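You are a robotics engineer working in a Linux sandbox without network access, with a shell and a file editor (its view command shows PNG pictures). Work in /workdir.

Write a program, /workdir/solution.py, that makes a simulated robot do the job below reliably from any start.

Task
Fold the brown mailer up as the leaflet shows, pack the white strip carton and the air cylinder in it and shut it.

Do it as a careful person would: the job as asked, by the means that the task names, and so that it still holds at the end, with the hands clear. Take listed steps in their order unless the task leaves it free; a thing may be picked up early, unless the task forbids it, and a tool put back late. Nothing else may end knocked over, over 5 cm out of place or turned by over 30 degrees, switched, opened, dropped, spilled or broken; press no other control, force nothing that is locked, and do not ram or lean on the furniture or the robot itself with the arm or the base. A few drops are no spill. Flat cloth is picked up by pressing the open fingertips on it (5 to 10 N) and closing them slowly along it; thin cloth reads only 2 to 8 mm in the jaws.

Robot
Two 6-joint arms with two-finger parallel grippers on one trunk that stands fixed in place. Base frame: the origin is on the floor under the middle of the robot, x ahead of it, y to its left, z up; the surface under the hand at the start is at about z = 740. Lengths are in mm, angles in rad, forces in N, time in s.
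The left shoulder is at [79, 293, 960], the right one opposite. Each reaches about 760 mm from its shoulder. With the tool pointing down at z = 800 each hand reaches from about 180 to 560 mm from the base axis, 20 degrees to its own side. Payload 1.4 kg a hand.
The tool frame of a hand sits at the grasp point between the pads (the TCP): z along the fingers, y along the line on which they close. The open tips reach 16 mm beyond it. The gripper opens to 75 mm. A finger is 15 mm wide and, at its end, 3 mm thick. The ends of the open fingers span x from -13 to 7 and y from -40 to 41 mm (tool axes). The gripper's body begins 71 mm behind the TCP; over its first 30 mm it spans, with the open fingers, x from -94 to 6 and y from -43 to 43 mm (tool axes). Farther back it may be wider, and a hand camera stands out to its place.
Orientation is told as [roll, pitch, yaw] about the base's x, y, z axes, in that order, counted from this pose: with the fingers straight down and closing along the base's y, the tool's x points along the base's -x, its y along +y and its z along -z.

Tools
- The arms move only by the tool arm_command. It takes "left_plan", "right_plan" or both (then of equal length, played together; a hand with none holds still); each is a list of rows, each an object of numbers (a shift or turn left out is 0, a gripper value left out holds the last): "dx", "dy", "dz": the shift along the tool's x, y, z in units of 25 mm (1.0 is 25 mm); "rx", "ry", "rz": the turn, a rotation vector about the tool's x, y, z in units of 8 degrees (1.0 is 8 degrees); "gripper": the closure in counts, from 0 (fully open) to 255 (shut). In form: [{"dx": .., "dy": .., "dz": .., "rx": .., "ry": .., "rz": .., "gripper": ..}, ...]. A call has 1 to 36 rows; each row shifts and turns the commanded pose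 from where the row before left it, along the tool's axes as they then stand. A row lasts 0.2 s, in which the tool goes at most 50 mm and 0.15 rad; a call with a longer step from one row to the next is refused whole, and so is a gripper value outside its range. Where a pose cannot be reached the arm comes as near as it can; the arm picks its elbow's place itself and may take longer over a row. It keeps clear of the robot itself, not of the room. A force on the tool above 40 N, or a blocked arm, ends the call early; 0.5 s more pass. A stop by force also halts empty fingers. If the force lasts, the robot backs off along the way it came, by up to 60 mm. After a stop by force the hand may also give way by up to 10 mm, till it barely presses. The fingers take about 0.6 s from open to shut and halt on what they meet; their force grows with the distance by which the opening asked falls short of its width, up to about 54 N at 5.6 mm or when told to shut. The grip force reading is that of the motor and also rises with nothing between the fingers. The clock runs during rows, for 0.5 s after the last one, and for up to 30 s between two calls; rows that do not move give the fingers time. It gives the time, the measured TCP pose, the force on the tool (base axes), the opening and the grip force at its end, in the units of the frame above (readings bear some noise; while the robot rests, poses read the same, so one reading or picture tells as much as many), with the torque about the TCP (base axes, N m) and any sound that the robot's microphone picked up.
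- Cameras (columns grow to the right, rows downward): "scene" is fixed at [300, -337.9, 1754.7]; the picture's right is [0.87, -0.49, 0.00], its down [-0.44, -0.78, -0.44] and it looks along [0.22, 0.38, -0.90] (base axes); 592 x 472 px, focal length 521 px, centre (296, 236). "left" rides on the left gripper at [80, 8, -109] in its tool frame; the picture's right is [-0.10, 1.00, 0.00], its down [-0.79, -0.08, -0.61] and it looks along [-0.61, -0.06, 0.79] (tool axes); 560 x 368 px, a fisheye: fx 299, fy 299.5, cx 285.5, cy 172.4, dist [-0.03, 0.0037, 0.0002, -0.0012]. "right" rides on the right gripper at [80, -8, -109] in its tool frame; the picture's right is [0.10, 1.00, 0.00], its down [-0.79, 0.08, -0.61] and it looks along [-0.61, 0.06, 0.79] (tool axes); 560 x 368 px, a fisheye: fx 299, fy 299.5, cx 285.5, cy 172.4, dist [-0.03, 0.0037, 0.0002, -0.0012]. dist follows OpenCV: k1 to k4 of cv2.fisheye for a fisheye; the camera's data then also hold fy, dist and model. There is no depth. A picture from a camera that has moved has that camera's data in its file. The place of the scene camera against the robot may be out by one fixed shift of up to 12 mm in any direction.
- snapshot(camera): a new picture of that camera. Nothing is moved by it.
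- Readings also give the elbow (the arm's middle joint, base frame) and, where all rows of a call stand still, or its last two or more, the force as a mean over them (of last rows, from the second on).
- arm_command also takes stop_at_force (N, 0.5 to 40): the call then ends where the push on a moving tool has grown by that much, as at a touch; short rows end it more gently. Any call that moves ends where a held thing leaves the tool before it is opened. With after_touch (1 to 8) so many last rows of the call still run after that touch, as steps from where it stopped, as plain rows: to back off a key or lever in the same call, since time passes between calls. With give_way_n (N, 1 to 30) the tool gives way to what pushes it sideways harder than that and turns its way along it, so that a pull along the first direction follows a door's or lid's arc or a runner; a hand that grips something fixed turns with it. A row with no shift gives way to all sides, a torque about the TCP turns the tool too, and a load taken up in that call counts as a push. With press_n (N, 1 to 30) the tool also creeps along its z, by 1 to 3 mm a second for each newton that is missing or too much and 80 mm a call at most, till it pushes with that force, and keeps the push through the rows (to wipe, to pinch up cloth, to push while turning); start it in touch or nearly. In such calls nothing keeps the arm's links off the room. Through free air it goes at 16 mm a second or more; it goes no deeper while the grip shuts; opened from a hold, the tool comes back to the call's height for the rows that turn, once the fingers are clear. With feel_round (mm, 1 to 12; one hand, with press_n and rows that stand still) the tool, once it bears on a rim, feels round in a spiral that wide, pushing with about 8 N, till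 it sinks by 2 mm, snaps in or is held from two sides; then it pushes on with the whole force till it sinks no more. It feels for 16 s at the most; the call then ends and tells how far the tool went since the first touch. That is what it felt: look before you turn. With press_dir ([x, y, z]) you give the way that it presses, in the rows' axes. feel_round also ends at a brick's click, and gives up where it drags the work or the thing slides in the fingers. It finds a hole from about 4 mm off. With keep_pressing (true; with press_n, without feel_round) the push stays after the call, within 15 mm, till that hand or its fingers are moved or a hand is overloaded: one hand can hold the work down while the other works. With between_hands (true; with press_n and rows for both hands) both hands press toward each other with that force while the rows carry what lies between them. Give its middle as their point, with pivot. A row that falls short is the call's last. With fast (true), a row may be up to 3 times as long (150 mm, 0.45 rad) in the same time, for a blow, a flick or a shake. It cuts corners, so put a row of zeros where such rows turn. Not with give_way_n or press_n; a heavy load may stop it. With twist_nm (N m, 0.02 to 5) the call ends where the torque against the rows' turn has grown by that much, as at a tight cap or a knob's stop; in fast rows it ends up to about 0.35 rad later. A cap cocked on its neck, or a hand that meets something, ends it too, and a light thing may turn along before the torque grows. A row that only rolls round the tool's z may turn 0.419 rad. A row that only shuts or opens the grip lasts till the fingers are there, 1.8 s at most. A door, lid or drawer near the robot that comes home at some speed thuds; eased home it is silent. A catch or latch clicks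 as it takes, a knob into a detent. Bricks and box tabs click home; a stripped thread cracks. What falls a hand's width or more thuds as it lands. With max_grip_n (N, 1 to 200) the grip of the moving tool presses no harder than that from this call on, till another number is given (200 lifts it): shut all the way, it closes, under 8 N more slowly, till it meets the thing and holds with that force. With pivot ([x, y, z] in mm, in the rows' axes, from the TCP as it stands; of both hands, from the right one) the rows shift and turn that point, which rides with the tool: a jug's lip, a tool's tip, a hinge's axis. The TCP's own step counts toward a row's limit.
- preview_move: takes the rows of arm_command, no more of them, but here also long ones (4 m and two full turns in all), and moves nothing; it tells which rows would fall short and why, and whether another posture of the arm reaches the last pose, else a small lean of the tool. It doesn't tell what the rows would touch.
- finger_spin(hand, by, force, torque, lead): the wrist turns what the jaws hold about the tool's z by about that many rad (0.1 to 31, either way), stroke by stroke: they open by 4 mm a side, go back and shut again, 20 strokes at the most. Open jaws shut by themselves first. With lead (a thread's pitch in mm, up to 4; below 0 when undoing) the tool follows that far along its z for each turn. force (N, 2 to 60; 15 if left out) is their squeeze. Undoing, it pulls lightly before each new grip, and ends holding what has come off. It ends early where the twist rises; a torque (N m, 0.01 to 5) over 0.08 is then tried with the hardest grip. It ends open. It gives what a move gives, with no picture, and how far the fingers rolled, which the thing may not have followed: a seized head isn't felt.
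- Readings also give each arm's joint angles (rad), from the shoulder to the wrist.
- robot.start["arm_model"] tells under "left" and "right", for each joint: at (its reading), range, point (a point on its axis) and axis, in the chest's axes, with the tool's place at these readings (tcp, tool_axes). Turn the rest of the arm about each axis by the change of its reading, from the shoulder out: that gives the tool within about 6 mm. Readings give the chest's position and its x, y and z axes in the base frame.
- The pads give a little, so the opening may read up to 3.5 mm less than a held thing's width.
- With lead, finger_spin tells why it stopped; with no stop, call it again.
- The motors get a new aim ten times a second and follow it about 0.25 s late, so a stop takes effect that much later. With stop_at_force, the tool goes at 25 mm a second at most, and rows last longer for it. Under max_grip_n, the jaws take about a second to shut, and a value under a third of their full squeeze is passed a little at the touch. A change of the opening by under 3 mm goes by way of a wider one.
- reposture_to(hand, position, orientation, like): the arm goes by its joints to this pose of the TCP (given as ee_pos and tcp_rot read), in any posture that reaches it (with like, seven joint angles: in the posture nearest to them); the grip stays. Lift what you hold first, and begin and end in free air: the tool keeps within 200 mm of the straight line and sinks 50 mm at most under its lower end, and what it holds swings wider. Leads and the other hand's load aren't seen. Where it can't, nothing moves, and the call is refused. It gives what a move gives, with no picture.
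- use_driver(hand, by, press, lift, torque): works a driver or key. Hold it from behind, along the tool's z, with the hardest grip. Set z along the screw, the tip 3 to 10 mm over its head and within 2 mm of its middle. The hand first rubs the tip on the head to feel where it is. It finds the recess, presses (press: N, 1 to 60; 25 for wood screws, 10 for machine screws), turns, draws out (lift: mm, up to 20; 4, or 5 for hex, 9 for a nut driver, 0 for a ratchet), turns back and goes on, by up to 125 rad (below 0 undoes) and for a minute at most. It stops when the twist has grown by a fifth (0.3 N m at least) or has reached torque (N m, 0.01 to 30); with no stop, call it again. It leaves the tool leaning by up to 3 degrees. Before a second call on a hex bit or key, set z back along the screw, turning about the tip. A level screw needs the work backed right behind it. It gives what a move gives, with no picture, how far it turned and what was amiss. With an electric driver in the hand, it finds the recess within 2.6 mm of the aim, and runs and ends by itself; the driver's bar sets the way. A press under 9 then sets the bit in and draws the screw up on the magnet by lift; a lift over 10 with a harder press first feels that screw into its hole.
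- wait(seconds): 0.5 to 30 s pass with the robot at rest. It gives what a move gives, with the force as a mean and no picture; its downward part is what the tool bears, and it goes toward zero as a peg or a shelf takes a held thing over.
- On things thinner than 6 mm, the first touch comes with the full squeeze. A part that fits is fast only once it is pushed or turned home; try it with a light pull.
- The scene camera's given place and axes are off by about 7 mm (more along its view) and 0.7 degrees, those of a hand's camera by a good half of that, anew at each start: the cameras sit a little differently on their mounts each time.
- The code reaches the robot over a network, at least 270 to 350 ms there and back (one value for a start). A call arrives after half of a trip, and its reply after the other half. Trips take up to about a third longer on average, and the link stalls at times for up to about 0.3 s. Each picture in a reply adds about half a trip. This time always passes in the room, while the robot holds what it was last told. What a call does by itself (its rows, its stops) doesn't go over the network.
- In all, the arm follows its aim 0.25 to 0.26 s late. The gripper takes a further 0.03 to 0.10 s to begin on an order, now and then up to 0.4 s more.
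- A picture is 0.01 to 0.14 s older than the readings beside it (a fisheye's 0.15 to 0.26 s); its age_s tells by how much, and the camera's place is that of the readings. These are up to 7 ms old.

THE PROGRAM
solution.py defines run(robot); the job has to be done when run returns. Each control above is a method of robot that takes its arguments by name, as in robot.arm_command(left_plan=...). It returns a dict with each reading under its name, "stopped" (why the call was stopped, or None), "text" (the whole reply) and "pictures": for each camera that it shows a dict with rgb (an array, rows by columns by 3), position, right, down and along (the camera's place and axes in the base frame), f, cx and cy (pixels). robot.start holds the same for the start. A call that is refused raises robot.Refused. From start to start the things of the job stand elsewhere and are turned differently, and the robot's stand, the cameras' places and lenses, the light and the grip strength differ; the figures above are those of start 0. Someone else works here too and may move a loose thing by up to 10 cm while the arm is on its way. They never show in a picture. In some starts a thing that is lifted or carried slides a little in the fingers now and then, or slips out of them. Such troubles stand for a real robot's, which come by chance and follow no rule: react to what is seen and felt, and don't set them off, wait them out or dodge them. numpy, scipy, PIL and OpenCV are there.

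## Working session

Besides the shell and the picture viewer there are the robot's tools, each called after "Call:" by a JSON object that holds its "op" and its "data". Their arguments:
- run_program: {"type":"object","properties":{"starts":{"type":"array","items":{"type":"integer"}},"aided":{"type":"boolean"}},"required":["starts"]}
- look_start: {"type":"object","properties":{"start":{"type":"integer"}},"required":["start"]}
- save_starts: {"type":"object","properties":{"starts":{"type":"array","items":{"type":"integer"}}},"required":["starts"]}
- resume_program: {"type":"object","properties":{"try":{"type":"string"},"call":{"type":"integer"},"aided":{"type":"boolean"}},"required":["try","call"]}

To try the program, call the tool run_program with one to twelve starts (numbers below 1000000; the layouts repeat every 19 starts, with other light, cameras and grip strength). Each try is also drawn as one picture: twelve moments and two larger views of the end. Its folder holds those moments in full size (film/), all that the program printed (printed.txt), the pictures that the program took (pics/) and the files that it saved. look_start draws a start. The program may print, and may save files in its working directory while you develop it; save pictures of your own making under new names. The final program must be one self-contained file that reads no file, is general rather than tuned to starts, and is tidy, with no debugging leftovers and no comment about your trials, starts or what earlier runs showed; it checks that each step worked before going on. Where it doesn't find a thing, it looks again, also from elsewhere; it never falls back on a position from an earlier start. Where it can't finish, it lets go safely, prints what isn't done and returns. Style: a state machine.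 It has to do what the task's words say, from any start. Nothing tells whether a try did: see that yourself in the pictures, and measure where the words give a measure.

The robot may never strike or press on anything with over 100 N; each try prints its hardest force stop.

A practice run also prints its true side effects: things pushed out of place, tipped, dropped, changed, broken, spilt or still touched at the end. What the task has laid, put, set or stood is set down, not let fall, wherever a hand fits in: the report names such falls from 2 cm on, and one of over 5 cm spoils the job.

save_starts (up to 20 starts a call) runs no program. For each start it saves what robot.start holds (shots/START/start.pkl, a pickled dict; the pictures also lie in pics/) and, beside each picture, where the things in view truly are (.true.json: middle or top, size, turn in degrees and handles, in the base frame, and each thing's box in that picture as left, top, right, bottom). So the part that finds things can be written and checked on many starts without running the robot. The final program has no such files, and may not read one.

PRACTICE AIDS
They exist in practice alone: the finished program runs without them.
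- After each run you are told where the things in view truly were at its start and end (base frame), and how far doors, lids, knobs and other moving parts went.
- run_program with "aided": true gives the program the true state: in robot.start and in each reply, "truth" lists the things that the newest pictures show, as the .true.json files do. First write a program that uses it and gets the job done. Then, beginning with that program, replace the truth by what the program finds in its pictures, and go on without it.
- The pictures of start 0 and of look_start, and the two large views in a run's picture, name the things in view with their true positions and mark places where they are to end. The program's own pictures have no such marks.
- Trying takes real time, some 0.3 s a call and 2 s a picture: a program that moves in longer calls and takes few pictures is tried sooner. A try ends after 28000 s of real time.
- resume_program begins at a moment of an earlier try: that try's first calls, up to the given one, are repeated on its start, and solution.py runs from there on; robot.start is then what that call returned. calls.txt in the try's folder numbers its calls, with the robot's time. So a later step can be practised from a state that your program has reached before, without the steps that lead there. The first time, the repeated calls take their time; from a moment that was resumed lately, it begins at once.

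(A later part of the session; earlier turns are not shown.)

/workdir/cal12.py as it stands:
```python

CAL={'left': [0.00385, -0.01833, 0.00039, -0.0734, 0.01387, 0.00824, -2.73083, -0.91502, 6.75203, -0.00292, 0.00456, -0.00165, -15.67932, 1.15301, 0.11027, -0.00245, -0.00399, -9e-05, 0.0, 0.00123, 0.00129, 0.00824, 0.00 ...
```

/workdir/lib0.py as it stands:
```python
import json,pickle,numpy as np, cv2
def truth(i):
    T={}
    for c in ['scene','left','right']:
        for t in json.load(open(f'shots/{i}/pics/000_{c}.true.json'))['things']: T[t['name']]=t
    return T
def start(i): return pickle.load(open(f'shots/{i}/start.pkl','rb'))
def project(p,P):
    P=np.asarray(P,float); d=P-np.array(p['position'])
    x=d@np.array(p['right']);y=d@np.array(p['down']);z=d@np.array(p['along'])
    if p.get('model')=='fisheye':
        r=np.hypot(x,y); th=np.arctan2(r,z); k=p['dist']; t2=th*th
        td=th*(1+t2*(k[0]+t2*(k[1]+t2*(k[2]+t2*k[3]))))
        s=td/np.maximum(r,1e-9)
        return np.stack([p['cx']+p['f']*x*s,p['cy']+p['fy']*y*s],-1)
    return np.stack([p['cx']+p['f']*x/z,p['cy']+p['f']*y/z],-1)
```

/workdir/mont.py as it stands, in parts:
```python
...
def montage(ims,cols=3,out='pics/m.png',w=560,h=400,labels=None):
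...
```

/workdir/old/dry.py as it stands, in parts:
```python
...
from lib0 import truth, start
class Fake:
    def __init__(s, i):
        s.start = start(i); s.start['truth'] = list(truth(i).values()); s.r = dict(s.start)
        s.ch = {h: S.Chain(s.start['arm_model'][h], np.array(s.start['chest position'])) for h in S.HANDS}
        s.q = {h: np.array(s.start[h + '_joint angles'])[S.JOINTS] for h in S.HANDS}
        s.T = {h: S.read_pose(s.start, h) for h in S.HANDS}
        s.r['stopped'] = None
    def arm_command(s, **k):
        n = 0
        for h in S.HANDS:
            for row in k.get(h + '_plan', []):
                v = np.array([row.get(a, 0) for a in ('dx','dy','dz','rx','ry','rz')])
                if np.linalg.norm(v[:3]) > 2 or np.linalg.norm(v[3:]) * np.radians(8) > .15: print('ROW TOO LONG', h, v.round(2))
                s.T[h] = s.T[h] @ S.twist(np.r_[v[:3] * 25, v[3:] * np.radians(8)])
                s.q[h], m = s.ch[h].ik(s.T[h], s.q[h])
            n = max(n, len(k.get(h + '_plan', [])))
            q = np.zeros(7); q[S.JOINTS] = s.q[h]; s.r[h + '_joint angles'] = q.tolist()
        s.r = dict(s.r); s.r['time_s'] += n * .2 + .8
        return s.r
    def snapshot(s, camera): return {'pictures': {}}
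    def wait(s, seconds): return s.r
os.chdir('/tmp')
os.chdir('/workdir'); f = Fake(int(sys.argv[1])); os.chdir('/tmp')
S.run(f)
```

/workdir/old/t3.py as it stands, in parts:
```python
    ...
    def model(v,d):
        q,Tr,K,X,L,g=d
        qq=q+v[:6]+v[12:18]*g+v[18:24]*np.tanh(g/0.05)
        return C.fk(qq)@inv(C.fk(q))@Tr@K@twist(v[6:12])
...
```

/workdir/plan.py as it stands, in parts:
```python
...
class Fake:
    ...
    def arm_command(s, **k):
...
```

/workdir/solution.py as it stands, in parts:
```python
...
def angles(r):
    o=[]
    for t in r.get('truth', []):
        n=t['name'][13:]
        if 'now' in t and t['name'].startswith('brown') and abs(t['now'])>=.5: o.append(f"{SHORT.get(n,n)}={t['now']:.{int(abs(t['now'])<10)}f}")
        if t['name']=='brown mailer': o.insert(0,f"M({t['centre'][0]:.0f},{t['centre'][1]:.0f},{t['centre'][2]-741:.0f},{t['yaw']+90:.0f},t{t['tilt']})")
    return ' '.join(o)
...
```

View /workdir/pics/m.png

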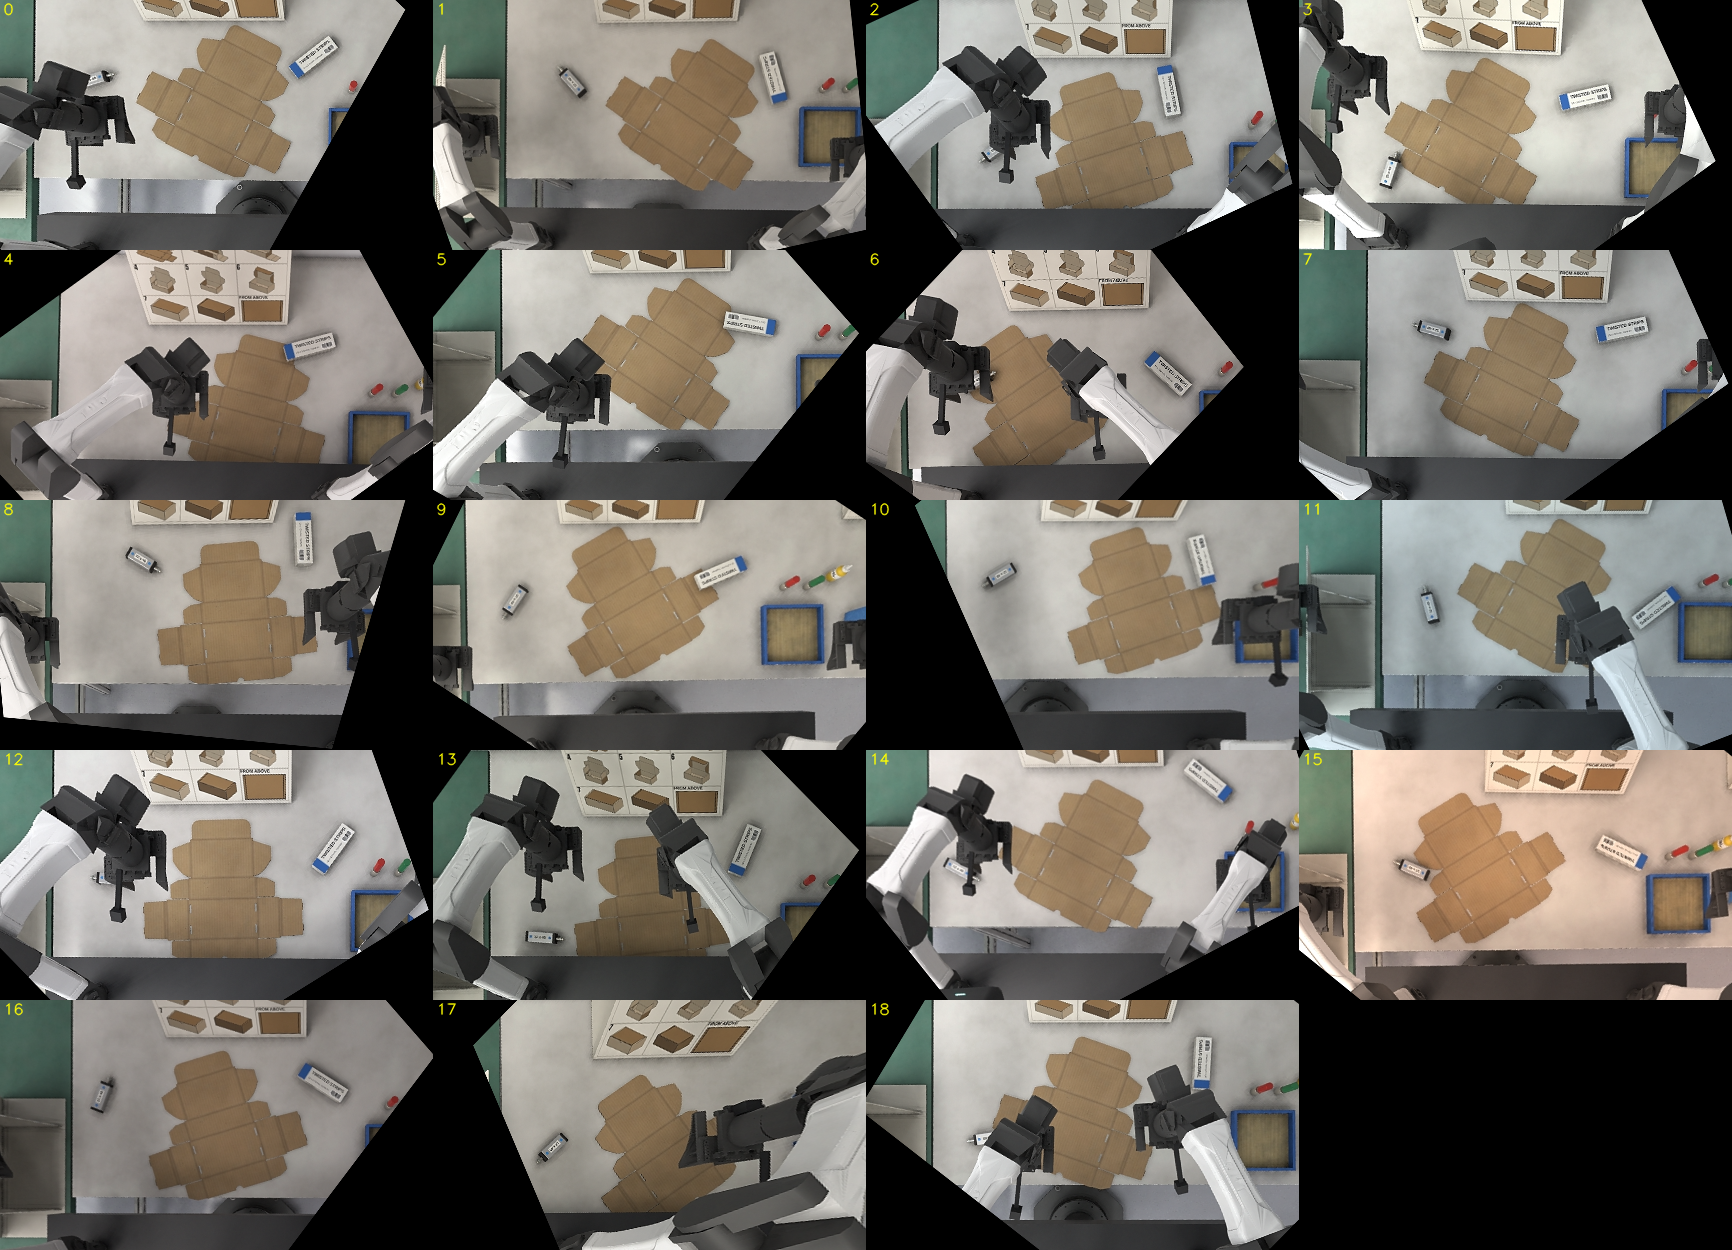

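```bash
cd /workdir; cat > src/a_geo.py <<'E'
import math

import cv2
import numpy as np
from scipy import ndimage
from scipy.optimize import least_squares

HANDS = ('left', 'right')
OTHER = {'left': 'right', 'right': 'left'}
SIGN = {'left': 1, 'right': -1}
TABLE = 740.0


class Trouble(Exception):
    """A step did not work."""


# ---------------------------------------------------------------- geometry

DOWN = np.diag([-1.0, 1.0, -1.0])


def sind(deg):
    return math.sin(math.radians(deg))


def cosd(deg):
    return math.cos(math.radians(deg))


def wrap(deg, period=360):
    return (deg + period / 2) % period - period / 2


def unit(v):
    v = np.asarray(v, float)
    return v / np.linalg.norm(v)


def rot(v):
    return cv2.Rodrigues(np.asarray(v, float).reshape(3, 1))[0]


def rotvec(R):
    w = np.array([R[2, 1] - R[1, 2], R[0, 2] - R[2, 0], R[1, 0] - R[0, 1]]) / 2
    s, c = np.linalg.norm(w), (np.trace(R) - 1) / 2
    if s < 1e-6:
        return w if c > 0 else cv2.Rodrigues(np.ascontiguousarray(R))[0].ravel()
    return w * math.atan2(s, c) / s


def rx(deg):
    return rot([math.radians(deg), 0, 0])


def ry(deg):
    return rot([0, math.radians(deg), 0])


def rz(deg):
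    return rot([0, 0, math.radians(deg)])


def pose(p=(0, 0, 0), R=None):
    T = np.eye(4)
    T[:3, 3] = p
    if R is not None:
        T[:3, :3] = R
    return T


def on_table(x, y, yaw):
    return pose((x, y, TABLE), rz(yaw))


def yaw_of(T):
    return math.degrees(math.atan2(T[1, 0], T[0, 0]))


def inv(T):
    return pose(-T[:3, :3].T @ T[:3, 3], T[:3, :3].T)


def apply(T, P):
    return np.asarray(P, float) @ T[:3, :3].T + T[:3, 3]


def twist(v):
    return pose(v[:3], rot(v[3:6]))


def about(point, axis, deg):
    p = np.asarray(point, float)
    R = rot(math.radians(deg) * unit(axis))
    return pose(p - R @ p, R)


def blend(A, B, s):
    return pose(A[:3, 3] + s * (B[:3, 3] - A[:3, 3]), A[:3, :3] @ rot(s * rotvec(A[:3, :3].T @ B[:3, :3])))


def gap(A, B):
    return np.linalg.norm(A[:3, 3] - B[:3, 3]), np.linalg.norm(rotvec(A[:3, :3].T @ B[:3, :3]))


def aim(heading=0, tilt=0, roll=0):
    """A hand's orientation: turned by heading, the fingers swung forward by tilt and to the left by roll."""
    return rz(heading) @ ry(-tilt) @ rx(roll) @ DOWN


def lean(deg, heading=0, tilt=0):
    """The same, with the hand then leant toward +y."""
    return rx(-deg) @ aim(heading, tilt)


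def lens(picture, P):
    """Pixels of points given in the camera's own axes."""
    x, y, z = P[..., 0], P[..., 1], P[..., 2]
    if picture.get('model') == 'fisheye':
        r = np.hypot(x, y)
        a, k = np.arctan2(r, z), picture['dist']
        s = a * (1 + a * a * (k[0] + a * a * (k[1] + a * a * (k[2] + a * a * k[3])))) / np.maximum(r, 1e-9)
        return np.stack([picture['cx'] + picture['f'] * x * s, picture['cy'] + picture['fy'] * y * s], -1)
    return np.stack([picture['cx'] + picture['f'] * x / z, picture['cy'] + picture['f'] * y / z], -1)


def cam_pose(picture):
    u, _, vt = np.linalg.svd(np.array([picture['right'], picture['down'], picture['along']]).T)
    return pose(picture['position'], u @ vt)


def read_pose(reading, hand):
    a = reading[hand + '_tcp_rot']
    return pose(reading[hand + '_ee_pos'], rot([0, 0, a[2]]) @ rot([0, a[1], 0]) @ rot([a[0], 0, 0]) @ DOWN)


E
cat > src/b_arm.py <<'E'
# ---------------------------------------------------------------- the arms

JOINTS = [0, 1, 3, 4, 5, 6]
TIP = np.array([0, 0, 16.0])
OPEN = 75.0
GIVE = 1 / np.array([80, 80, 80, 10, 10, 10.0]) + [.001, .001, .001, .009, .009, .009]    # rad per N m
LINK_WEIGHTS = np.array([1.47, .98, .47, .4, .7])[:, None] * [0, 0, -9.81e-3]
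# An arm's errors: joint offsets, the camera's mount, the arm's mount and the sag of each joint.
ERROR_MEAN = np.r_[np.zeros(18), np.radians([0, .07, .05, .4, 0, 0])]
ERROR_SIGMA = np.r_[.02, .02, .02, .08, .04, .08, 3, 3, 7, .006, .006, .006, 20, 20, 10, .012, .012, .003,
                    np.radians([.01, .04, .06, .15, .15, .1])]


class Chain:
    """Kinematics of one arm, in the base frame."""

    def __init__(self, model, chest):
        self.q0 = np.array(model['at'])[JOINTS]
        self.lo, self.hi = np.array(model['range'])[JOINTS].T
        self.points = np.array(model['point'])[JOINTS] + chest
        self.axes = np.array([unit(model['axis'][j]) for j in JOINTS])
        u, _, vt = np.linalg.svd(np.array(model['tool_axes']).T)
        self.tool = pose(np.array(model['tcp']) + chest, u @ vt)

    def frames(self, q):
        R, t = np.eye(3), np.zeros(3)
        points, axes = [], []
        for p, a, d in zip(self.points, self.axes, q - self.q0):
            points.append(R @ p + t)
            axes.append(R @ a)
            S = rot(a * d)
            t = t + R @ (p - S @ p)
            R = R @ S
        return pose(t, R) @ self.tool, np.array(points), np.array(axes)

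    def fk(self, q):
        return self.frames(q)[0]

    def ik(self, T, q, lo, hi):
        """Joint angles nearest to the pose, and what is left over (mm, rad)."""
        q = np.array(q, float)
        for _ in range(40):
            F, points, axes = self.frames(q)
            e = np.r_[T[:3, 3] - F[:3, 3], 200 * rotvec(T[:3, :3] @ F[:3, :3].T)]
            if np.abs(e).max() < 0.02:
                break
            J = np.vstack([np.cross(axes, F[:3, 3] - points).T, 200 * axes.T])
            d = np.linalg.solve(J.T @ J + 30 * np.eye(6), J.T @ e)
            new = np.clip(q + d * min(1.0, 0.4 / np.abs(d).max()), lo, hi)
            if np.abs(new - q).max() < 1e-5:
                break
            q = new
        return q, gap(self.fk(q), T)


class Model:
    """Where a hand and its camera truly are for given joint readings."""

    def __init__(self, start, hand):
        self.chain = Chain(start['arm_model'][hand], np.array(start['chest position']))
        self.lens = inv(read_pose(start, hand)) @ cam_pose(start['pictures'][hand])
        self.root = pose(self.chain.points[0])
        self.error = ERROR_MEAN.copy()

    def load(self, q):
        F, points, axes = self.chain.frames(q)
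        centres = np.vstack([(points[1:5] + points[2:6]) / 2, apply(F, [-35, 0, -85])])
        return np.array([np.cross(centres[max(j - 1, 0):] - points[j], LINK_WEIGHTS[max(j - 1, 0):]).sum(0) @ axes[j]
                         for j in range(6)])

    def mount(self, e):
        return self.root @ twist(e[12:18]) @ inv(self.root)

    def tool(self, q, e=None, load=None):
        e = self.error if e is None else e
        load = self.load(q) if load is None else load
        return self.mount(e) @ self.chain.fk(q + e[:6] + e[18:] * load)

    def camera(self, e=None):
        return self.lens @ twist((self.error if e is None else e)[6:12])

    def solve(self, T, q):
        """Joint readings for a true pose, and by how much they miss it (mm, rad)."""
        c, e = self.chain, self.error
        shift = e[:6] + e[18:] * self.load(q)
        q, miss = c.ik(inv(self.mount(e)) @ T, q + shift, c.lo + shift + .03, c.hi + shift - .03)
        return q - e[:6] - e[18:] * self.load(q - shift), miss

    def command(self, way, q):
        """The pose to ask for so that the soft arm comes to the way and pushes there as it says."""
        q, miss = self.solve(way.T, q)
        F, points, axes = self.chain.frames(q)
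        torque = np.cross(axes, apply(F, way.at) - points) @ way.push / 1000
        return q, self.chain.fk(q + torque * GIVE), miss


class Way:
    """A hand's pose, told by the place P of its point `at`, with the push of that point and the jaws' width."""

    def __init__(self, P, R, at=TIP, push=(0, 0, 0), width=None):
        self.P, self.at, self.push = (np.array(v, float) for v in (P, at, push))
        self.R, self.width = R, width

    @property
    def T(self):
        return pose(self.P - self.R @ self.at, self.R)

    def but(self, **changes):
        return Way(**{**self.__dict__, **changes})

    def shifted(self, x=0, y=0, z=0):
        return self.but(P=self.P + (x, y, z))

    def moved(self, X):
        return Way(apply(X, self.P), X[:3, :3] @ self.R, self.at, X[:3, :3] @ self.push, self.width)

    def sided(self, hand):
        """The way itself for the left hand, its mirror image for the right."""
        S = np.diag([1.0, SIGN[hand], 1])
        return Way(S @ self.P, S @ self.R @ S, S @ self.at, S @ self.push, self.width)

    def toward(self, other, s):
        at = self.at + s * (other.at - self.at)
        a, b = apply(self.T, at), apply(other.T, at)
        return Way(a + s * (b - a), self.R @ rot(s * rotvec(self.R.T @ other.R)), at,
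                   self.push + s * (other.push - self.push), other.width)


class Arms:
    """Moves the hands through ways given in the base frame."""

    def __init__(self, robot):
        self.robot, self.reading = robot, robot.start
        self.model = {h: Model(robot.start, h) for h in HANDS}
        self.way, self.q, self.asked = {}, {}, {}
        for h in HANDS:
            self.sync(h)

    def joints(self, hand):
        return np.array(self.reading[hand + '_joint angles'])[JOINTS]

    def tool(self, hand):
        return self.model[hand].tool(self.joints(hand))

    def width(self, hand):
        return self.reading[hand + '_width']

    def lag(self, hand):
        """How far the hand's point is from where it was sent."""
        way = self.way[hand]
        return way.P - apply(self.tool(hand), way.at)

    def sync(self, hand):
        T = self.tool(hand)
        self.way[hand], self.q[hand] = Way(apply(T, TIP), T[:3, :3]), self.joints(hand)
        self.asked[hand] = read_pose(self.reading, hand)

    def reaches(self, hand, way):
        miss = self.model[hand].solve(way.T, self.q[hand])[1]
        return miss[0] < 1 and miss[1] < .01

    def rows(self, paths, step, turn):
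        """For each hand the (way, joints, pose to ask for) of every row; the hands take each leg together."""
        rows = {h: [(self.way[h], self.q[h], self.asked[h])] for h in paths}
        for k in range(max(map(len, paths.values()))):
            legs = {h: (rows[h][-1][0], path[min(k, len(path) - 1)]) for h, path in paths.items()}
            count = 1
            for h, (a, b) in legs.items():
                far, angle = gap(rows[h][-1][2], self.model[h].command(b, rows[h][-1][1])[1])
                count = max(count, np.linalg.norm(apply(a.T, b.at) - b.P) / step, gap(a.T, b.T)[1] / turn,
                            far / 42, angle / .13, np.linalg.norm(a.push - b.push) / 4)
            count = math.ceil(count - 1e-6)
            for i in range(count):
                ends, parts = {}, 1
                for h, (a, b) in legs.items():
                    way = a.toward(b, (i + 1) / count)
                    q, asked, miss = self.model[h].command(way, rows[h][-1][1])
                    self.missed(h, miss)
                    far, angle = gap(rows[h][-1][2], asked)
                    ends[h], parts = (way, q, rows[h][-1][2], asked), max(parts, int(max(far / 49, angle / .148)) + 1)
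                for h, (way, q, before, asked) in ends.items():
                    rows[h] += [(way, q, blend(before, asked, (j + 1) / parts)) for j in range(parts)]
        return {h: r[1:] for h, r in rows.items()}

    def missed(self, hand, miss):
        if miss[0] > 25:
            raise Trouble(f'a pose is out of the {hand} arm\'s reach')

    def go(self, paths, step=35, turn=0.12, rest=0, **options):
        rows = self.rows(paths, step, turn)
        rows = {h: r + r[-1:] * rest for h, r in rows.items()}
        for first in range(0, max(map(len, rows.values())), 36):
            plans = {}
            for h in rows:
                plans[h + '_plan'] = plan = []
                for way, q, asked in rows[h][first:first + 36]:
                    D = inv(self.asked[h]) @ asked
                    v = np.r_[D[:3, 3] / 25, rotvec(D[:3, :3]) / math.radians(8)]
                    plan.append(dict(zip(('dx', 'dy', 'dz', 'rx', 'ry', 'rz'), v.round(5).tolist())))
                    if way.width is not None:
                        plan[-1]['gripper'] = round(255 * (1 - way.width / OPEN))
                    self.way[h], self.q[h], self.asked[h] = way, q, asked
            self.reading = self.robot.arm_command(**plans, **options)
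            if self.reading['stopped'] or any('out of reach' in key for key in self.reading):
                for h in rows:
                    self.sync(h)
                raise Trouble(f"a move was cut short ({self.reading['stopped'] or 'out of reach'})")

    def wait(self, seconds):
        self.reading = self.robot.wait(seconds=seconds)


E
(echo "# ---------------------------------------------------------------- the mailer"; cat box.py; echo) > src/c_box.py
cat > src/dev.py <<'E'

# ---- development harness
import pickle, glob, sys, traceback
SHORT = {'front wall':'front','back wall':'back','left outer wall':'left outer','left wall top':'left top','left inner wall':'left inner','right outer wall':'right outer','right wall top':'right top','right inner wall':'right inner','left lid wing':'left wing','right lid wing':'right wing','tuck flap':'flap','lid flap':'flap'}
ABBR = {'front':'F','back':'B','left front ear':'LFe','right front ear':'RFe','left back ear':'LBe','right back ear':'RBe','left outer':'Lo','left top':'Lt','left inner':'Li','right outer':'Ro','right top':'Rt','right inner':'Ri','left wing':'Lw','right wing':'Rw'}
def true_state(r):
    """(pose or None, angles, tilt)"""
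    A = {}; M = None; tilt = None; src = []; dst = []
    for t in r.get('truth', []):
        n = t['name'][13:]; n = SHORT.get(n, n)
        if 'now' in t and t['name'].startswith('brown'):
            A[n] = t['now']
            p = {'front': (-59, 0), 'back': (59, 0), 'left outer': (0, 103.4), 'right outer': (0, -103.4)}.get(n)
            if p: src.append(p); dst.append(t['pivot'][:2])
        if t['name'] == 'brown mailer':
            M = pose((t['centre'][0], t['centre'][1], 740), rz(t['yaw'] + 90)); tilt = (t['tilt'], t['centre'][2] - 741); src.append((0, 0)); dst.append(t['centre'][:2])
    if M is not None and len(src) >= 4:
        s, d = np.array(src, float) @ [1, 1j], np.array(dst, float) @ [1, 1j]
        w = ((d - d.mean()) * np.conj(s - s.mean())).sum(); w /= abs(w); c = d.mean() - w * s.mean()
        M = on_table(c.real, c.imag, np.degrees(np.angle(w)))
    return M, A, tilt
def state_text(M, A, tilt=None):
    o = [] if M is None else ['M(%.0f,%.0f,%.1f%s)' % (M[0, 3], M[1, 3], yaw_of(M), ' t%g z%g' % tilt if tilt and any(tilt) else '')]
    return ' '.join(o + ['%s=%.0f' % (ABBR.get(n, n), a) for n, a in sorted(A.items()) if abs(a) >= .5])
class Spy:
    def __init__(s, robot, n=0):
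        s.robot, s.start, s.n, s.log, s.job, s.last = robot, robot.start, n, [('start', robot.start, None)], None, ''
        s.Refused = robot.Refused
    def __getattr__(s, name):
        def call(**k):
            s.n += 1
            r = getattr(s.robot, name)(**k); j = s.job
            f = sys._getframe(1)
            while f.f_back and f.f_code.co_name in ('go', 'move', 'act', 'wait', 'picture', '<dictcomp>', '<listcomp>'): f = f.f_back
            tag = '%s:%d' % (f.f_code.co_name[:9], f.f_lineno - f.f_code.co_firstlineno)
            s.log.append((('snap ' if name == 'snapshot' else 'go ') + '%d %s' % (s.n, tag), {**j.arms.reading, **{a: v for a, v in r.items() if a != 'text'}}, dict(box=j.box.copy(), angles=dict(j.angles), err={h: j.arms.model[h].error.copy() for h in HANDS})))
            v = lambda x, d=0: '(' + ','.join('%.*f' % (d, a) for a in x) + ')'
            o = []
            for h in HANDS:
                if h + '_plan' in k:
                    w = j.arms.way[h]; T = j.arms.model[h].tool(np.array(r[h + '_joint angles'])[JOINTS]); B = inv(j.box)
                    o.append(h[0] + v(apply(B, w.P)) + 'd' + v(apply(B @ T, w.at) - apply(B, w.P)) + 'F' + v(B[:3, :3] @ r[h + '_force']) + 'w%.0f' % r[h + '_width'])
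            if name == 'snapshot': o.append('#%d %s' % (sum(l[0].startswith('snap') for l in s.log) - 1, k['camera']))
            st = true_state(r); st = (state_text(st[0], {}, st[2]), state_text(None, st[1])); parts = [st[0]] * bool(st[0]) + st[1].split()
            new = [p for p in parts if p not in s.last]; s.last = parts if parts else s.last
            extra = ['%s: %s' % (a, b) for a, b in r.items() if ('out of reach' in a or 'sound' in a or 'hear' in a or a == 'stopped') and b]
            print(s.n, tag, *o, *new, *extra)
            return r
        return call
def true_see(job):
    r = job.arms.robot.snapshot(camera='scene')
    M, A, _ = true_state(r)
    job.box = M; job.angles.update(A)
    print('   see', state_text(M, job.angles))
def run(robot):
    import __main__
    n = 0
    if RESUME:
        d, n = glob.glob('/workdir/runs/%03d_*' % RESUME[0])[0], RESUME[1]
        saved = pickle.load(open(d + '/ck_%d.pkl' % n, 'rb'))
    spy = Spy(robot, n)
    if RESUME:
        spy.start = saved['start']; job = Job(spy); spy.job = job
        job.arms.way = {h: Way(**w) for h, w in saved['way'].items()}; job.arms.q = saved['q']; job.arms.asked = saved['asked']; job.arms.reading = {**saved['reading'], **robot.start}
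        for h in HANDS: job.arms.model[h].error = saved['err'][h]
        job.__dict__.update(saved['job']); state = FIRST or saved['state']
        if 'eyes' in saved: job.eyes.__dict__.update(saved['eyes'])
    else:
        job = Job(spy); spy.job = job; state = FIRST or 'survey'
        if CAL:
            for h in HANDS: job.arms.model[h].error = np.array(CAL[h]); job.arms.sync(h)
    first = {k: v for k, v in spy.start.items() if k != 'text'}
    def mark(state):
        a = job.arms
        ck = dict(state=state, start=first, way={h: w.__dict__ for h, w in a.way.items()}, q=a.q, asked=a.asked, reading=a.reading, err={h: a.model[h].error for h in HANDS}, job={k: v for k, v in job.__dict__.items() if k not in ('arms', 'eyes')})
        if hasattr(job, 'eyes'): ck['eyes'] = {k: v for k, v in job.eyes.__dict__.items() if k != 'arms'}
        pickle.dump(ck, open('ck_%d.pkl' % spy.n, 'wb'))
        print('==', spy.n, state, 't=%.0f' % a.reading['time_s'])
    try:
        while state:
            mark(state)
            if state == LAST: break
            state = getattr(job, state)()
    except Exception:
        print(traceback.format_exc()[-700:])
    finally:
        pickle.dump(spy.log, open('log.pkl', 'wb'))
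E
cat > mk.sh <<'E'
#!/bin/bash
# mk.sh FIRST LAST [run call]   (- for none)
q() { [ "$1" = "-" ] && echo None || echo "'$1'"; }
(cat src/[a-y]_*.py; cat cal12.py; cat src/dev.py; [ -f src/over.py ] && cat src/over.py
echo "FIRST=$(q $1); LAST=$(q $2); RESUME=${3:+($3,$4)}${3:+ or }None") > solution.py; python3 -c "import solution"; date
E
python3 - <<'E'
import pickle
log=pickle.load(open('/workdir/runs/019_start12/log.pkl','rb'))
print([k for k in log[1][1]])
print(sorted({t['name'] for l in log for t in l[1].get('truth',[])}))
E
```

```text
['stopped', 'time_s', 'left_ee_pos', 'left_tcp_rot', 'left_force', 'left_moment', 'left_width', 'left_grasp_force', 'left_joint angles', 'left_elbow', 'right_ee_pos', 'right_tcp_rot', 'right_force', 'right_moment', 'right_width', 'right_grasp_force', 'right_joint angles', 'right_elbow', "left joints allow a turn about the tool's z of", "right joints allow a turn about the tool's z of", 'chest position', 'chest axes', 'truth', 'pictures']
['air cylinder', 'brown mailer', 'brown mailer back wall', 'brown mailer front wall', 'brown mailer inside', 'brown mailer left back ear', 'brown mailer left front ear', 'brown mailer left inner wall', 'brown mailer left lid wing', 'brown mailer left outer wall', 'brown mailer left wall top', 'brown mailer lid', 'brown mailer right back ear', 'brown mailer right front ear', 'brown mailer right inner wall', 'brown mailer right outer wall', 'brown mailer right wall top', 'green plug gauge', 'red plug gauge', 'white strip carton', 'yellow oil bottle']
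```

```bash
cd /workdir; cat > src/e_job.py <<'E'
# ---------------------------------------------------------------- the job

SIDEWAYS = (335, -60, 90)      # where the mailer lies while its front and back walls are raised
STRAIGHT = (370, 0, 0)         # and where it stands from then on


def on_wall(x, hinge, angle, r, R, push=0, off=3, **rest):
    """The fingertip on the outside of a wall that stands at that angle on the crease y = hinge."""
    along = np.array([0, cosd(angle), sind(angle)])
    out = np.array([0, sind(angle), -cosd(angle)])
    return Way((x, hinge, CARD / 2) + r * along + off * out, R, push=-push * out, **rest)


class Job:
    def __init__(self, robot):
        self.arms = Arms(robot)
        self.box, self.angles = np.eye(4), {}

    @property
    def frame(self):
        """The mailer's frame, turned by quarters to lie about as the robot's does."""
        return self.box @ pose(R=rz(-90 * round(yaw_of(self.box) / 90)))

    def move(self, paths, **how):
        """Takes hands through ways that are given for the left hand in the working frame."""
        self.arms.go({h: [w.sided(h).moved(self.frame) for w in ways] for h, ways in paths.items()}, **how)

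    def here(self, hand):
        return self.arms.way[hand].moved(inv(self.frame)).sided(hand)

    def see(self):
        true_see(self)

    def survey(self):
        self.see()
        return 'turn_blank'

    def drag(self, goal):
        """Slides the flat blank to the goal under a fingertip of each hand."""
        middle = blend(self.box, goal, .5)
        yaw = yaw_of(middle)
        centre = apply(middle, (np.clip((380 - middle[0, 3]) / max(cosd(yaw), .1), 30, 90), 0, CARD))
        ways = {}
        for h in HANDS:
            P = centre + (0, 85 * SIGN[h], 0)
            ways[h] = Way(P, lean(16 * SIGN[h], 0, np.clip((P[0] - 380) / 5, 0, 30)), width=0).moved(inv(middle))
        at = lambda T, z=0, push=0: {h: [w.shifted(z=z).but(push=(0, 0, -push)).moved(T)] for h, w in ways.items()}
        legs = lambda *steps: {h: sum((s[h] for s in steps), []) for h in HANDS}
        self.arms.go(legs(at(self.box, 45), at(self.box, 10)))
        self.arms.go(legs(at(self.box), at(self.box, 0, 6)), step=6)
        self.arms.go(legs(*(at(blend(self.box, goal, s), 0, 6) for s in np.linspace(0, 1, 7)[1:])), step=12, turn=.06)
        self.arms.go(legs(at(goal), at(goal, 10), at(goal, 45)), step=15)
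        self.box = goal

    def turn_blank(self):
        x, y, yaw = SIDEWAYS
        left = yaw - yaw_of(self.box)
        if abs(left) < 4 and np.hypot(*(self.box[:2, 3] - (x, y))) < 10:
            return 'back_wall'
        stages = math.ceil(abs(left) / 48)
        goal = blend(self.box, on_table(x, y, yaw), 1 / stages)
        self.drag(goal)
        self.see()
        return 'turn_blank'

    def get_under(self, hand, x, y, width, z):
        """Lifts the flat edge at y by pressing a fingertip against it, and leans the finger in under it."""
        corner, first = (6.5, width / 2 if width else -3, 16), 7 if width else 14
        way = lambda dy, z, more, heading, tilt, push: Way((x, y + dy, z), lean(first + more, heading, tilt), corner, push)
        self.move({hand: [way(7, 0, 0, 6, 0, (0, 0, -2))]}, step=5)
        self.move({hand: [way(0, 0, 0, 6, 0, (0, -5, -1))]}, step=3)
        self.move({hand: [way(0, 5, 0, 6, -8, (0, -6, 0)), way(0, z, 0, 6, -25, (0, -6, 0))]}, step=2, turn=.06)
        self.move({hand: [way(0, z + 1, 13, 4, -25, (0, -5, 0)), way(0, z + 2, 34 - first, 0, -23, (0, -4, 0))]}, turn=.07)
        self.move({hand: [way(0, z + 2, 38 - first, -15, -18, (0, -3, 0))]}, turn=.07)

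    def back_wall(self):
        x = -25
        hold = Way((-15, 20, CARD), lean(55), (0, 3, 16), width=0)
        self.move({'left': [Way((x, 300, 90), lean(14), width=0), Way((x, 304, 14), lean(14, 6), (6.5, -3, 16))],
                   'right': [hold.but(P=(-15, 80, 70), R=lean(35)), hold.shifted(z=14)]}, rest=1)
        self.move({'right': [hold, hold.but(push=(0, 0, -22))]}, step=5)
        #@ back=1
        self.get_under('left', x, 293, 0, 12)
        self.arms.robot.snapshot(camera='left')
        #@ back=6, lid=3, flap=1
        self.move({'left': [Way((x, 283, 15), lean(50, -5, -6)), Way((x, 270, 26), lean(60))]}, step=5, turn=.08)
        self.arms.robot.snapshot(camera='scene')
        #@ back=17, lid=11, flap=3
        self.move({'left': [Way((x, 255, 52), lean(70)), Way((x, 240, 76), lean(78))]}, step=10)
        #@ back=22, lid=13, flap=3
        self.move({'left': [Way((x, 180, 58), lean(78))]}, step=12)
        #@ back=27, lid=10, flap=0
        self.move({'left': [Way((x, 140, 40), lean(75)), on_wall(x, 59, 33, 54, lean(71))]}, step=12)
        self.arms.robot.snapshot(camera='scene')
        push = lambda *steps: [on_wall(x, 59, a, 52, lean(l), f) for a, l, f in steps]
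        #@ back=60, lid=3
        self.move({'left': push((45, 70, 3), (60, 66, 4))}, step=8)
        #@ back=100
        self.move({'left': push((75, 60, 5), (88, 52, 5.5), (100, 45, 6))}, step=8)
        #@ back=140
        self.move({'left': push((115, 35, 7), (128, 25, 8), (140, 15, 12))}, step=8)
        self.arms.robot.snapshot(camera='scene')
        self.arms.wait(8)
        #@ back=84
        self.move({'left': push((125, 25, 4), (105, 40, 2), (84, 50, 0)) + [Way((x, 90, 55), lean(50))]}, step=12)
        self.see()
        return 'front_wall'

    def front_wall(self):
        x, width = 10, 50
        hold = Way((-25, 12, CARD), lean(0), width=0)
        self.move({'left': [Way((-25, 170, 110), lean(25)), Way((-90, 170, 215), lean(10, 0, 20)), Way((-60, 120, 255), lean(10, 0, 35)),
                            Way((-40, 12, 255), lean(20, 0, 35)), Way((-25, 12, 130), lean(0, 0, 10)), hold.shifted(z=14)],
                   'right': [Way((-15, 30, 25), lean(50)), Way((x, 120, 40), lean(25), width=width), Way((x, 132, 14), lean(7, 6), (6.5, width / 2, 16))]})
        self.move({'left': [hold, hold.but(push=(0, 0, -20))]}, step=5)
        #@ front=5
        self.get_under('right', x, 121.5, width, 9)
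E
cat > plan.py <<'E'
"""Offline geometry: hand, arm, body and box shapes, clearances and drawings."""
import glob, re, sys, pickle
from lib0 import truth, start
SRC = ''.join(open(f).read() for f in sorted(glob.glob('/workdir/src/[a-y]_*.py')))
exec(compile(re.sub(r'#@ (.*)', r'self.arms.hint(\1)', SRC), 'src', 'exec'))
E
python3 - <<'E'
s=open('/workdir/old/plan.py').read()
mid=s[s.index('from scipy.spatial'):s.index('class Fake')]
open('/workdir/plan.py','a').write(mid.replace('.err = ','.error = ')+'''
class Fake:
    """Ideal robot for dry runs."""
    Refused = Exception
    def __init__(s, i=12):
        s.start = dict(start(i)); s.r = dict(s.start); s.r['stopped'] = None
    def arm_command(s, **k): return s.r
    def wait(s, seconds): s.r['time_s'] += seconds + .4; return s.r
    def snapshot(s, camera): return s.r
def report(A, B, worst, extra=()):
    res = {'hands': nearest(A['left'], A['right'])}
    for h in HANDS:
        res[h[0] + '-bar'] = nearest([x for x in A[h] if x[0].name != 'upper'], [(BODY[0], np.eye(4))]); res[h[0] + '-tab'] = lowest(A[h])
        res[h[0] + '-box'] = nearest([x for x in A[h] if not x[0].name.startswith('tip')], B)
        if extra: res[h[0] + '-obs'] = nearest(A[h], extra)
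    for key, v in res.items():
        if key not in worst or v < worst[key]: worst[key] = v
LIM = {'hands': 25, 'bar': 25, 'tab': 7, 'box': 6, 'obs': 20}
def worst_text(worst): return ['%s=%.0f(%s)' % (k, v[0], '/'.join(v[1:])) for k, v in worst.items() if v[0] < LIM[k.split('-')[-1]]]
def scene_items(Q, W, M, ang):
    return [(x, (205, 160, 105)) for x in boxparts(M, ang)] + [(x, (110, 130, 220)) for x in parts('left', Q['left'], W['left'])] + [(x, (110, 200, 130)) for x in parts('right', Q['right'], W['right'])]
class Check(Arms):
    def setup(s, job):
        s.job = job
        for h in HANDS: s.model[h].error = np.zeros(24); s.sync(h)
        s.ang = {}; s.next = None; s.w = {h: 75. for h in HANDS}; s.frames = []; s.boxM = None; s.nextM = None; s.quiet = False; s.obs = []; s.miss = {}
    def hint(s, M=None, **a): s.next = {**(s.next or s.ang), **{k.replace('_', ' '): v for k, v in a.items()}}; s.nextM = M
    def tool(s, h): return s.way[h].T if h in s.way else Arms.tool(s, h)
    def width(s, h): return s.w[h]
    def missed(s, h, miss):
        if miss[0] > 1.5: s.miss[h] = max(s.miss.get(h, 0), round(miss[0]))
    def go(s, paths, step=35, turn=0.12, rest=0, **o):
        f = sys._getframe(1)
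        while f.f_code.co_name in ('move',): f = f.f_back
        tag = '%s:%d' % (f.f_code.co_name[:9], f.f_lineno - f.f_code.co_firstlineno)
        s.miss = {}; P = s.rows(paths, step, turn)
        n = max(len(p) for p in P.values()); a0 = s.ang; a1 = s.next or a0; s.next = None
        M0 = s.job.box; M1 = s.nextM if s.nextM is not None else M0; s.nextM = None
        worst = {}; qs = {h: [s.q[h]] for h in P}
        for k in range(n):
            for h, p in P.items():
                s.way[h], s.q[h], s.asked[h] = p[k]; qs[h].append(s.q[h])
                if s.way[h].width is not None: s.w[h] = s.way[h].width
            f = (k + 1) / n; ang = {x: a0.get(x, 0) + f * (a1[x] - a0.get(x, 0)) for x in a1}; M = blend(M0, M1, f)
            if s.quiet or (k % 2 and k < n - 1): continue
            report({h: parts(h, s.q[h], s.w[h]) for h in HANDS}, boxparts(M, ang), worst, s.obs)
        s.ang = a1; s.robot.r['time_s'] += (n + rest) * .2 + .9
        s.frames.append((tag, dict(s.q), dict(s.w), M1, a1))
        if s.quiet: return
        out = worst_text(worst) + ['MISS %s %d' % x for x in s.miss.items()]
        for h in P:
            c = s.model[h].chain; Q = np.array(qs[h]); m = np.minimum(Q - c.lo, c.hi - Q).min(0)
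            if m.min() < .2: out.append('%s-q%d=%.2f' % (h[0], m.argmin() + 1, m.min()))
            if np.abs(np.diff(Q, axis=0)).max() > .3: out.append('%s-jump=%.2f' % (h[0], np.abs(np.diff(Q, axis=0)).max()))
        if out or VERBOSE: print('%2d %5.1f %-12s' % (len(s.frames) - 1, s.robot.r['time_s'], tag), *out)
    def show(s, sel, views=((-500, 0, 500),), cols=4, size=(450, 340), f=620):
        from mont import montage
        ims = []; L = []
        for i in sel:
            tag, Q, W, M, ang = s.frames[i]
            for v in views:
                c = M[:3, 3] + [0, 0, 70]; ims.append(draw(scene_items(Q, W, M, ang), c + v, c, size, f)); L.append('%d %s' % (i, tag))
        montage(ims, cols, w=size[0], h=size[1], labels=L)
VERBOSE = False
def dry(box, i=12, **angles):
    job = Job(Fake(i)); job.arms.__class__ = Check; job.arms.way = {}; job.arms.setup(job); job.box = on_table(*box); job.see = lambda *a, **k: None
    job.arms.ang = {k.replace('_', ' '): v for k, v in angles.items()}; job.angles = dict(job.arms.ang)
    return job
def play(job, state, last=None):
    while state and state != last:
        print('==', state, '%.0f' % job.arms.robot.r['time_s']); state = getattr(job, state)()
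''')
E
cat > p1.py <<'E'
from plan import *
j=dry((295,-13,2)); play(j,'turn_blank')
E
python3 p1.py
```

```text
== turn_blank 0
 0   3.9 drag:11      l-q4=0.14
== turn_blank 12
== turn_blank 23
== back_wall 23
 9  28.4 back_wall:5  r-box=6(body/front)
10  29.9 get_under:4  r-box=6(body/front)
11  31.4 get_under:5  r-box=6(body/front)
12  33.9 get_under:6  r-box=6(body/front)
13  36.2 get_under:7  r-box=6(body/front)
14  38.1 get_under:8  r-box=6(body/front)
15  40.8 back_wall:10 r-box=6(body/front)
16  43.1 back_wall:13 l-box=1(finger-/flap) r-box=6(body/front)
17  45.2 back_wall:15 l-box=-2(body/flap) r-box=6(body/front) l-q5=0.17
18  47.7 back_wall:17 l-box=-18(yawmotor/flap) r-box=6(body/front) l-q5=0.17
19  49.4 back_wall:21 l-box=-10(body/lid) r-box=6(body/front)
20  51.5 back_wall:23 r-box=6(body/front)
21  53.6 back_wall:25 r-box=4(body/lid)
22  64.9 back_wall:29 r-box=6(body/front)
== front_wall 65
23  71.0 front_wal:3  hands=18(yawmotor/wrist)
24  73.5 front_wal:6  hands=17(yawmotor/motor)
25  75.0 get_under:4  hands=17(yawmotor/motor)
26  76.5 get_under:5  hands=11(yawmotor/motor)
27  79.0 get_under:6  hands=15(yawmotor/motor)
```

```bash
cd /workdir; cat >> src/e_job.py <<'E'
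        self.arms.robot.snapshot(camera='right')
        pad = (0, width / 2, 16)
        push = lambda *steps: [on_wall(x, 59, a, r, lean(l), f, off=4, at=pad) for a, r, l, f in steps]
        #@ front=30
        self.move({'right': [Way((x, 114, 9), lean(45, -5, -8), pad)] + push((18, 53, 47, 1), (30, 52, 47, 2))}, step=5, turn=.08)
        #@ front=90
        self.move({'right': push((50, 52, 50, 3), (70, 52, 55, 4), (90, 52, 55, 5))}, step=8)
        self.arms.robot.snapshot(camera='scene')
        #@ front=140
        self.move({'right': push((110, 52, 55, 6), (126, 52, 55, 8), (140, 52, 55, 12))}, step=8)
        self.arms.robot.snapshot(camera='scene')
        self.arms.wait(8)
        #@ front=84
        self.move({'right': push((125, 52, 55, 4), (105, 52, 55, 2), (84, 52, 55, 0)) + [Way((x, 95, 60), lean(50), pad)]}, step=12)
        self.see()
        return 'turn_back'
E
python3 p1.py | tail -9; ./mk.sh survey front_wall
```

```text
23  71.0 front_wal:3  hands=18(yawmotor/wrist)
24  73.5 front_wal:6  hands=17(yawmotor/motor)
25  75.0 get_under:4  hands=17(yawmotor/motor)
26  76.5 get_under:5  hands=11(yawmotor/motor)
27  79.0 get_under:6  hands=15(yawmotor/motor)
31  89.0 front_wal:15 hands=1(body/tip+)
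32  91.3 front_wal:18 hands=-13(body/tip+)
33 102.6 front_wal:22 hands=-13(body/tip+)
== turn_back 103
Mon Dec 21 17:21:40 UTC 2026Traceback (most recent call last):
  File "/workdir/p1.py", line 2, in <module>
    j=dry((295,-13,2)); play(j,'turn_blank')
                        ~~~~^^^^^^^^^^^^^^^^
  File "/workdir/plan.py", line 146, in play
    print('==', state, '%.0f' % job.arms.robot.r['time_s']); state = getattr(job, state)()
                                                                     ~~~~~~~^^^^^^^^^^^^
AttributeError: 'Job' object has no attribute 'turn_back'. Did you mean: 'turn_blank'?
```

Call:
{"op": "run_program", "data": {"starts": [12], "aided": true}}

```text
start 12: the program ran to its end; ended at 776 s after 457 calls; force stops 1, the hardest at 40 N; side effects: none; picture: runs/020_start12/film.png
truly, at the start (base frame, mm): brown mailer middle [295.0, -13.0, 741.0], turned -88.0 degrees; white strip carton middle [498.0, -335.0, 750.0], turned -36.0 degrees; brown mailer inside top [299.0, -12.0, 743.0], turned -88.0 degrees; air cylinder middle [407.0, 323.0, 749.0], turned 85.0 degrees; green plug gauge middle [432.0, -528.0, 782.0], turned -90.0 degrees; red plug gauge middle [432.0, -458.0, 782.0], turned -90.0 degrees; yellow oil bottle middle [462.0, -602.0, 790.0], turned -90.0 degrees; brown mailer left outer wall middle [290.0, 122.0, 741.0], turned to -0.0 degrees (shut 90.0, open 0.0); brown mailer left wall top middle [289.0, 157.0, 741.0], turned to 0.0 degrees (shut 90.0, open 0.0); brown mailer left back ear middle [380.0, 116.0, 741.0], turned to 0.0 degrees (shut 90.0, open 0.0); brown mailer left inner wall middle [288.0, 191.0, 741.0], turned to 0.0 degrees (shut 90.0, open 0.0); brown mailer left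 front ear middle [202.0, 111.0, 741.0], turned to -0.0 degrees (shut 90.0, open 0.0); brown mailer back wall middle [385.0, -10.0, 741.0], turned to -0.0 degrees (shut 90.0, open 0.0); brown mailer left lid wing middle [471.0, 108.0, 741.0], turned to 0.0 degrees (shut 90.0, open 0.0); brown mailer front wall middle [204.0, -15.0, 741.0], turned to 0.0 degrees (shut 90.0, open 0.0); brown mailer lid middle [474.0, -7.0, 741.0], turned to -0.0 degrees (shut 90.0, open 0.0)
truly, at the end (base frame, mm): brown mailer middle [329.0, -61.0, 742.0], turned -10.0 degrees; white strip carton middle [498.0, -335.0, 750.0], turned -36.0 degrees; brown mailer inside top [330.0, -57.0, 743.0], turned -10.0 degrees; air cylinder middle [407.0, 323.0, 749.0], turned 85.0 degrees; brown mailer lid middle [359.0, 116.0, 742.0], turned to 0.0 degrees (shut 90.0, open 0.0); brown mailer tuck flap middle [373.0, 200.0, 742.0], turned to 0.0 degrees (shut 90.0, open 0.0); brown mailer back wall middle [344.0, 29.0, 741.0], turned to 0.0 degrees (shut 90.0, open 0.0); brown mailer front wall middle [314.0, -149.0, 742.0], turned to 0.1 degrees (shut 90.0, open 0.0); brown mailer left lid wing middle [245.0, 136.0, 742.0], turned to 0.2 degrees (shut 90.0, open 0.0); brown mailer right outer wall middle [462.0, -83.0, 742.0], turned to 0.0 degrees (shut 90.0, open 0.0); brown mailer right back ear middle [468.0, 6.0, 742.0], turned to 0.1 degrees (shut 90.0, open 0.0); brown mailer right lid wing middle [473.0, 98.0, 742.0], turned to 0.3 degrees (shut 90.0, open 0.0); brown mailer right front ear middle [438.0, -170.0, 742.0], turned to 0.0 degrees (shut 90.0, open 0.0); brown mailer right wall top middle [496.0, -89.0, 742.0], turned to -0.0 degrees (shut 90.0, open 0.0); brown mailer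 left back ear middle [220.0, 49.0, 742.0], turned to 0.2 degrees (shut 90.0, open 0.0); brown mailer left outer wall middle [196.0, -38.0, 742.0], turned to 0.1 degrees (shut 90.0, open 0.0)
truly, parts that move: brown mailer left outer wall turns from 90 (shut) to 0 (open) degrees: -0 at the start, -0 to 0.4 on the way, 0.1 at the end; brown mailer left wall top turns from 90 (shut) to 0 (open) degrees: 0 at the start, -0.1 to 0 on the way, -0.1 at the end; brown mailer left back ear turns from 90 (shut) to 0 (open) degrees: 0 at the start, 0 to 0.3 on the way, 0.2 at the end; brown mailer left inner wall turns from 90 (shut) to 0 (open) degrees: 0 at the start, 0 to 0 on the way, 0 at the end; brown mailer left front ear turns from 90 (shut) to 0 (open) degrees: -0 at the start, -0 to -0 on the way, 0 at the end; brown mailer back wall turns from 90 (shut) to 0 (open) degrees: -0 at the start, -0.1 to -0 on the way, 0 at the end; brown mailer left lid wing turns from 90 (shut) to 0 (open) degrees: 0 at the start, 0 to 0.4 on the way, 0.2 at the end; brown mailer front wall turns from 90 (shut) to 0 (open) degrees: 0 at the start, 0 to 0.1 on the way, 0.1 at the end
0 r(5,-7,13)d(6,-16,-10)F(-1,1,4)w0
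438 drag:12 l(175,7,3)d(16,2,-0)F(-0,-3,7)w0 r(5,-7,3)d(5,-17,-1)F(-3,1,16)w0
439 drag:13 l(170,30,3)d(19,-19,0)F(1,-4,4)w0 r(6,-12,3)d(5,-12,-1)F(-4,3,15)w0
440 drag:14 l(170,30,48)d(16,3,-2)F(-1,-2,-2)w0 r(6,-12,48)d(2,-12,-20)F(0,0,0)w0
441 true_see:1 #88 scene
   see M(329,-58,80.3)
== 441 turn_blank t=749
442 drag:11 l(175,7,13)d(13,-0,4)F(0,-0,1)w0 r(5,-7,13)d(2,-14,-11)F(-3,2,5)w0
443 drag:12 l(175,7,3)d(17,1,-1)F(1,-3,7)w0 r(5,-7,3)d(1,-15,-1)F(-3,1,15)w0
444 drag:13 l(170,30,3)d(21,-19,0)F(1,-4,6)w0 r(6,-12,3)d(1,-10,-1)F(-6,4,16)w0
445 drag:14 l(170,30,48)d(16,5,-0)F(0,0,0)w0 r(6,-12,48)d(2,-13,-22)F(0,0,-2)w0
446 true_see:1 #89 scene
   see M(329,-58,80.3)
== 446 turn_blank t=758
447 drag:11 l(175,7,13)d(14,3,4)F(1,4,2)w0 r(5,-7,13)d(3,-15,-10)F(-1,2,6)w0
448 drag:12 l(175,7,3)d(17,3,-1)F(0,-1,7)w0 r(5,-7,3)d(2,-16,-1)F(-4,1,19)w0
449 drag:13 l(170,30,3)d(20,-18,-0)F(1,-3,5)w0 r(6,-12,3)d(2,-10,-1)F(-3,1,16)w0 M(329,-58,80.5)
450 drag:14 l(170,30,48)d(17,4,-1)F(-0,3,0)w0 r(6,-12,48)d(2,-13,-20)F(1,-0,-2)w0
451 true_see:1 #90 scene
   see M(329,-58,80.5)
== 451 turn_blank t=766
452 drag:11 l(175,7,13)d(15,1,3)F(-1,3,1)w0 r(5,-7,13)d(6,-17,-10)F(-3,0,5)w0
453 drag:12 l(175,7,3)d(17,2,-0)F(0,-2,5)w0 r(5,-7,3)d(5,-17,-1)F(-3,1,16)w0
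454 drag:13 l(170,30,3)d(21,-19,0)F(1,-5,5)w0 r(5,-12,3)d(5,-11,-1)F(-2,2,14)w0
455 drag:14 l(170,30,48)d(16,5,0)F(1,0,-2)w0 r(5,-12,48)d(1,-12,-22)F(-0,-1,-1)w0 M(329,-58,80.3)
456 true_see:1 #91 scene
   see M(329,-58,80.3)
== 456 turn_blank t=774
457 drag:11 l(175,7,13)d(15,7,5)F(0,-0,0)w0 r(5,-7,13)d(5,-16,-7)F(0,-1,-1)w0 M(329,-61,80.3 t0 z1) stopped: stopped in row 3 (right hand): the force on the tool passed its limit at 40 N (the readings are from after the stop); the commanded pose is now the measured one
Traceback (most recent call last):
  File "solution.py", line 600, in run
    state = getattr(job, state)()
  File "solution.py", line 444, in turn_blank
    self.drag(goal)
    ~~~~~~~~~^^^^^^
  File "solution.py", line 431, in drag
    self.arms.go(legs(at(self.box, 45), at(self.box, 10)))
    ~~~~~~~~~~~~^^^^^^^^^^^^^^^^^^^^^^^^^^^^^^^^^^^^^^^^^^
  File "solution.py", line 343, in go
    raise Trouble(f"a move was cut short ({self.reading['stopped'] or 'out of reach'})")
<run_path>.Trouble: a move was cut short (stopped in row 3 (right hand): the force on the tool passed its limit at 40 N (the readings are from after the stop); the commanded pose is now the measured one)
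```

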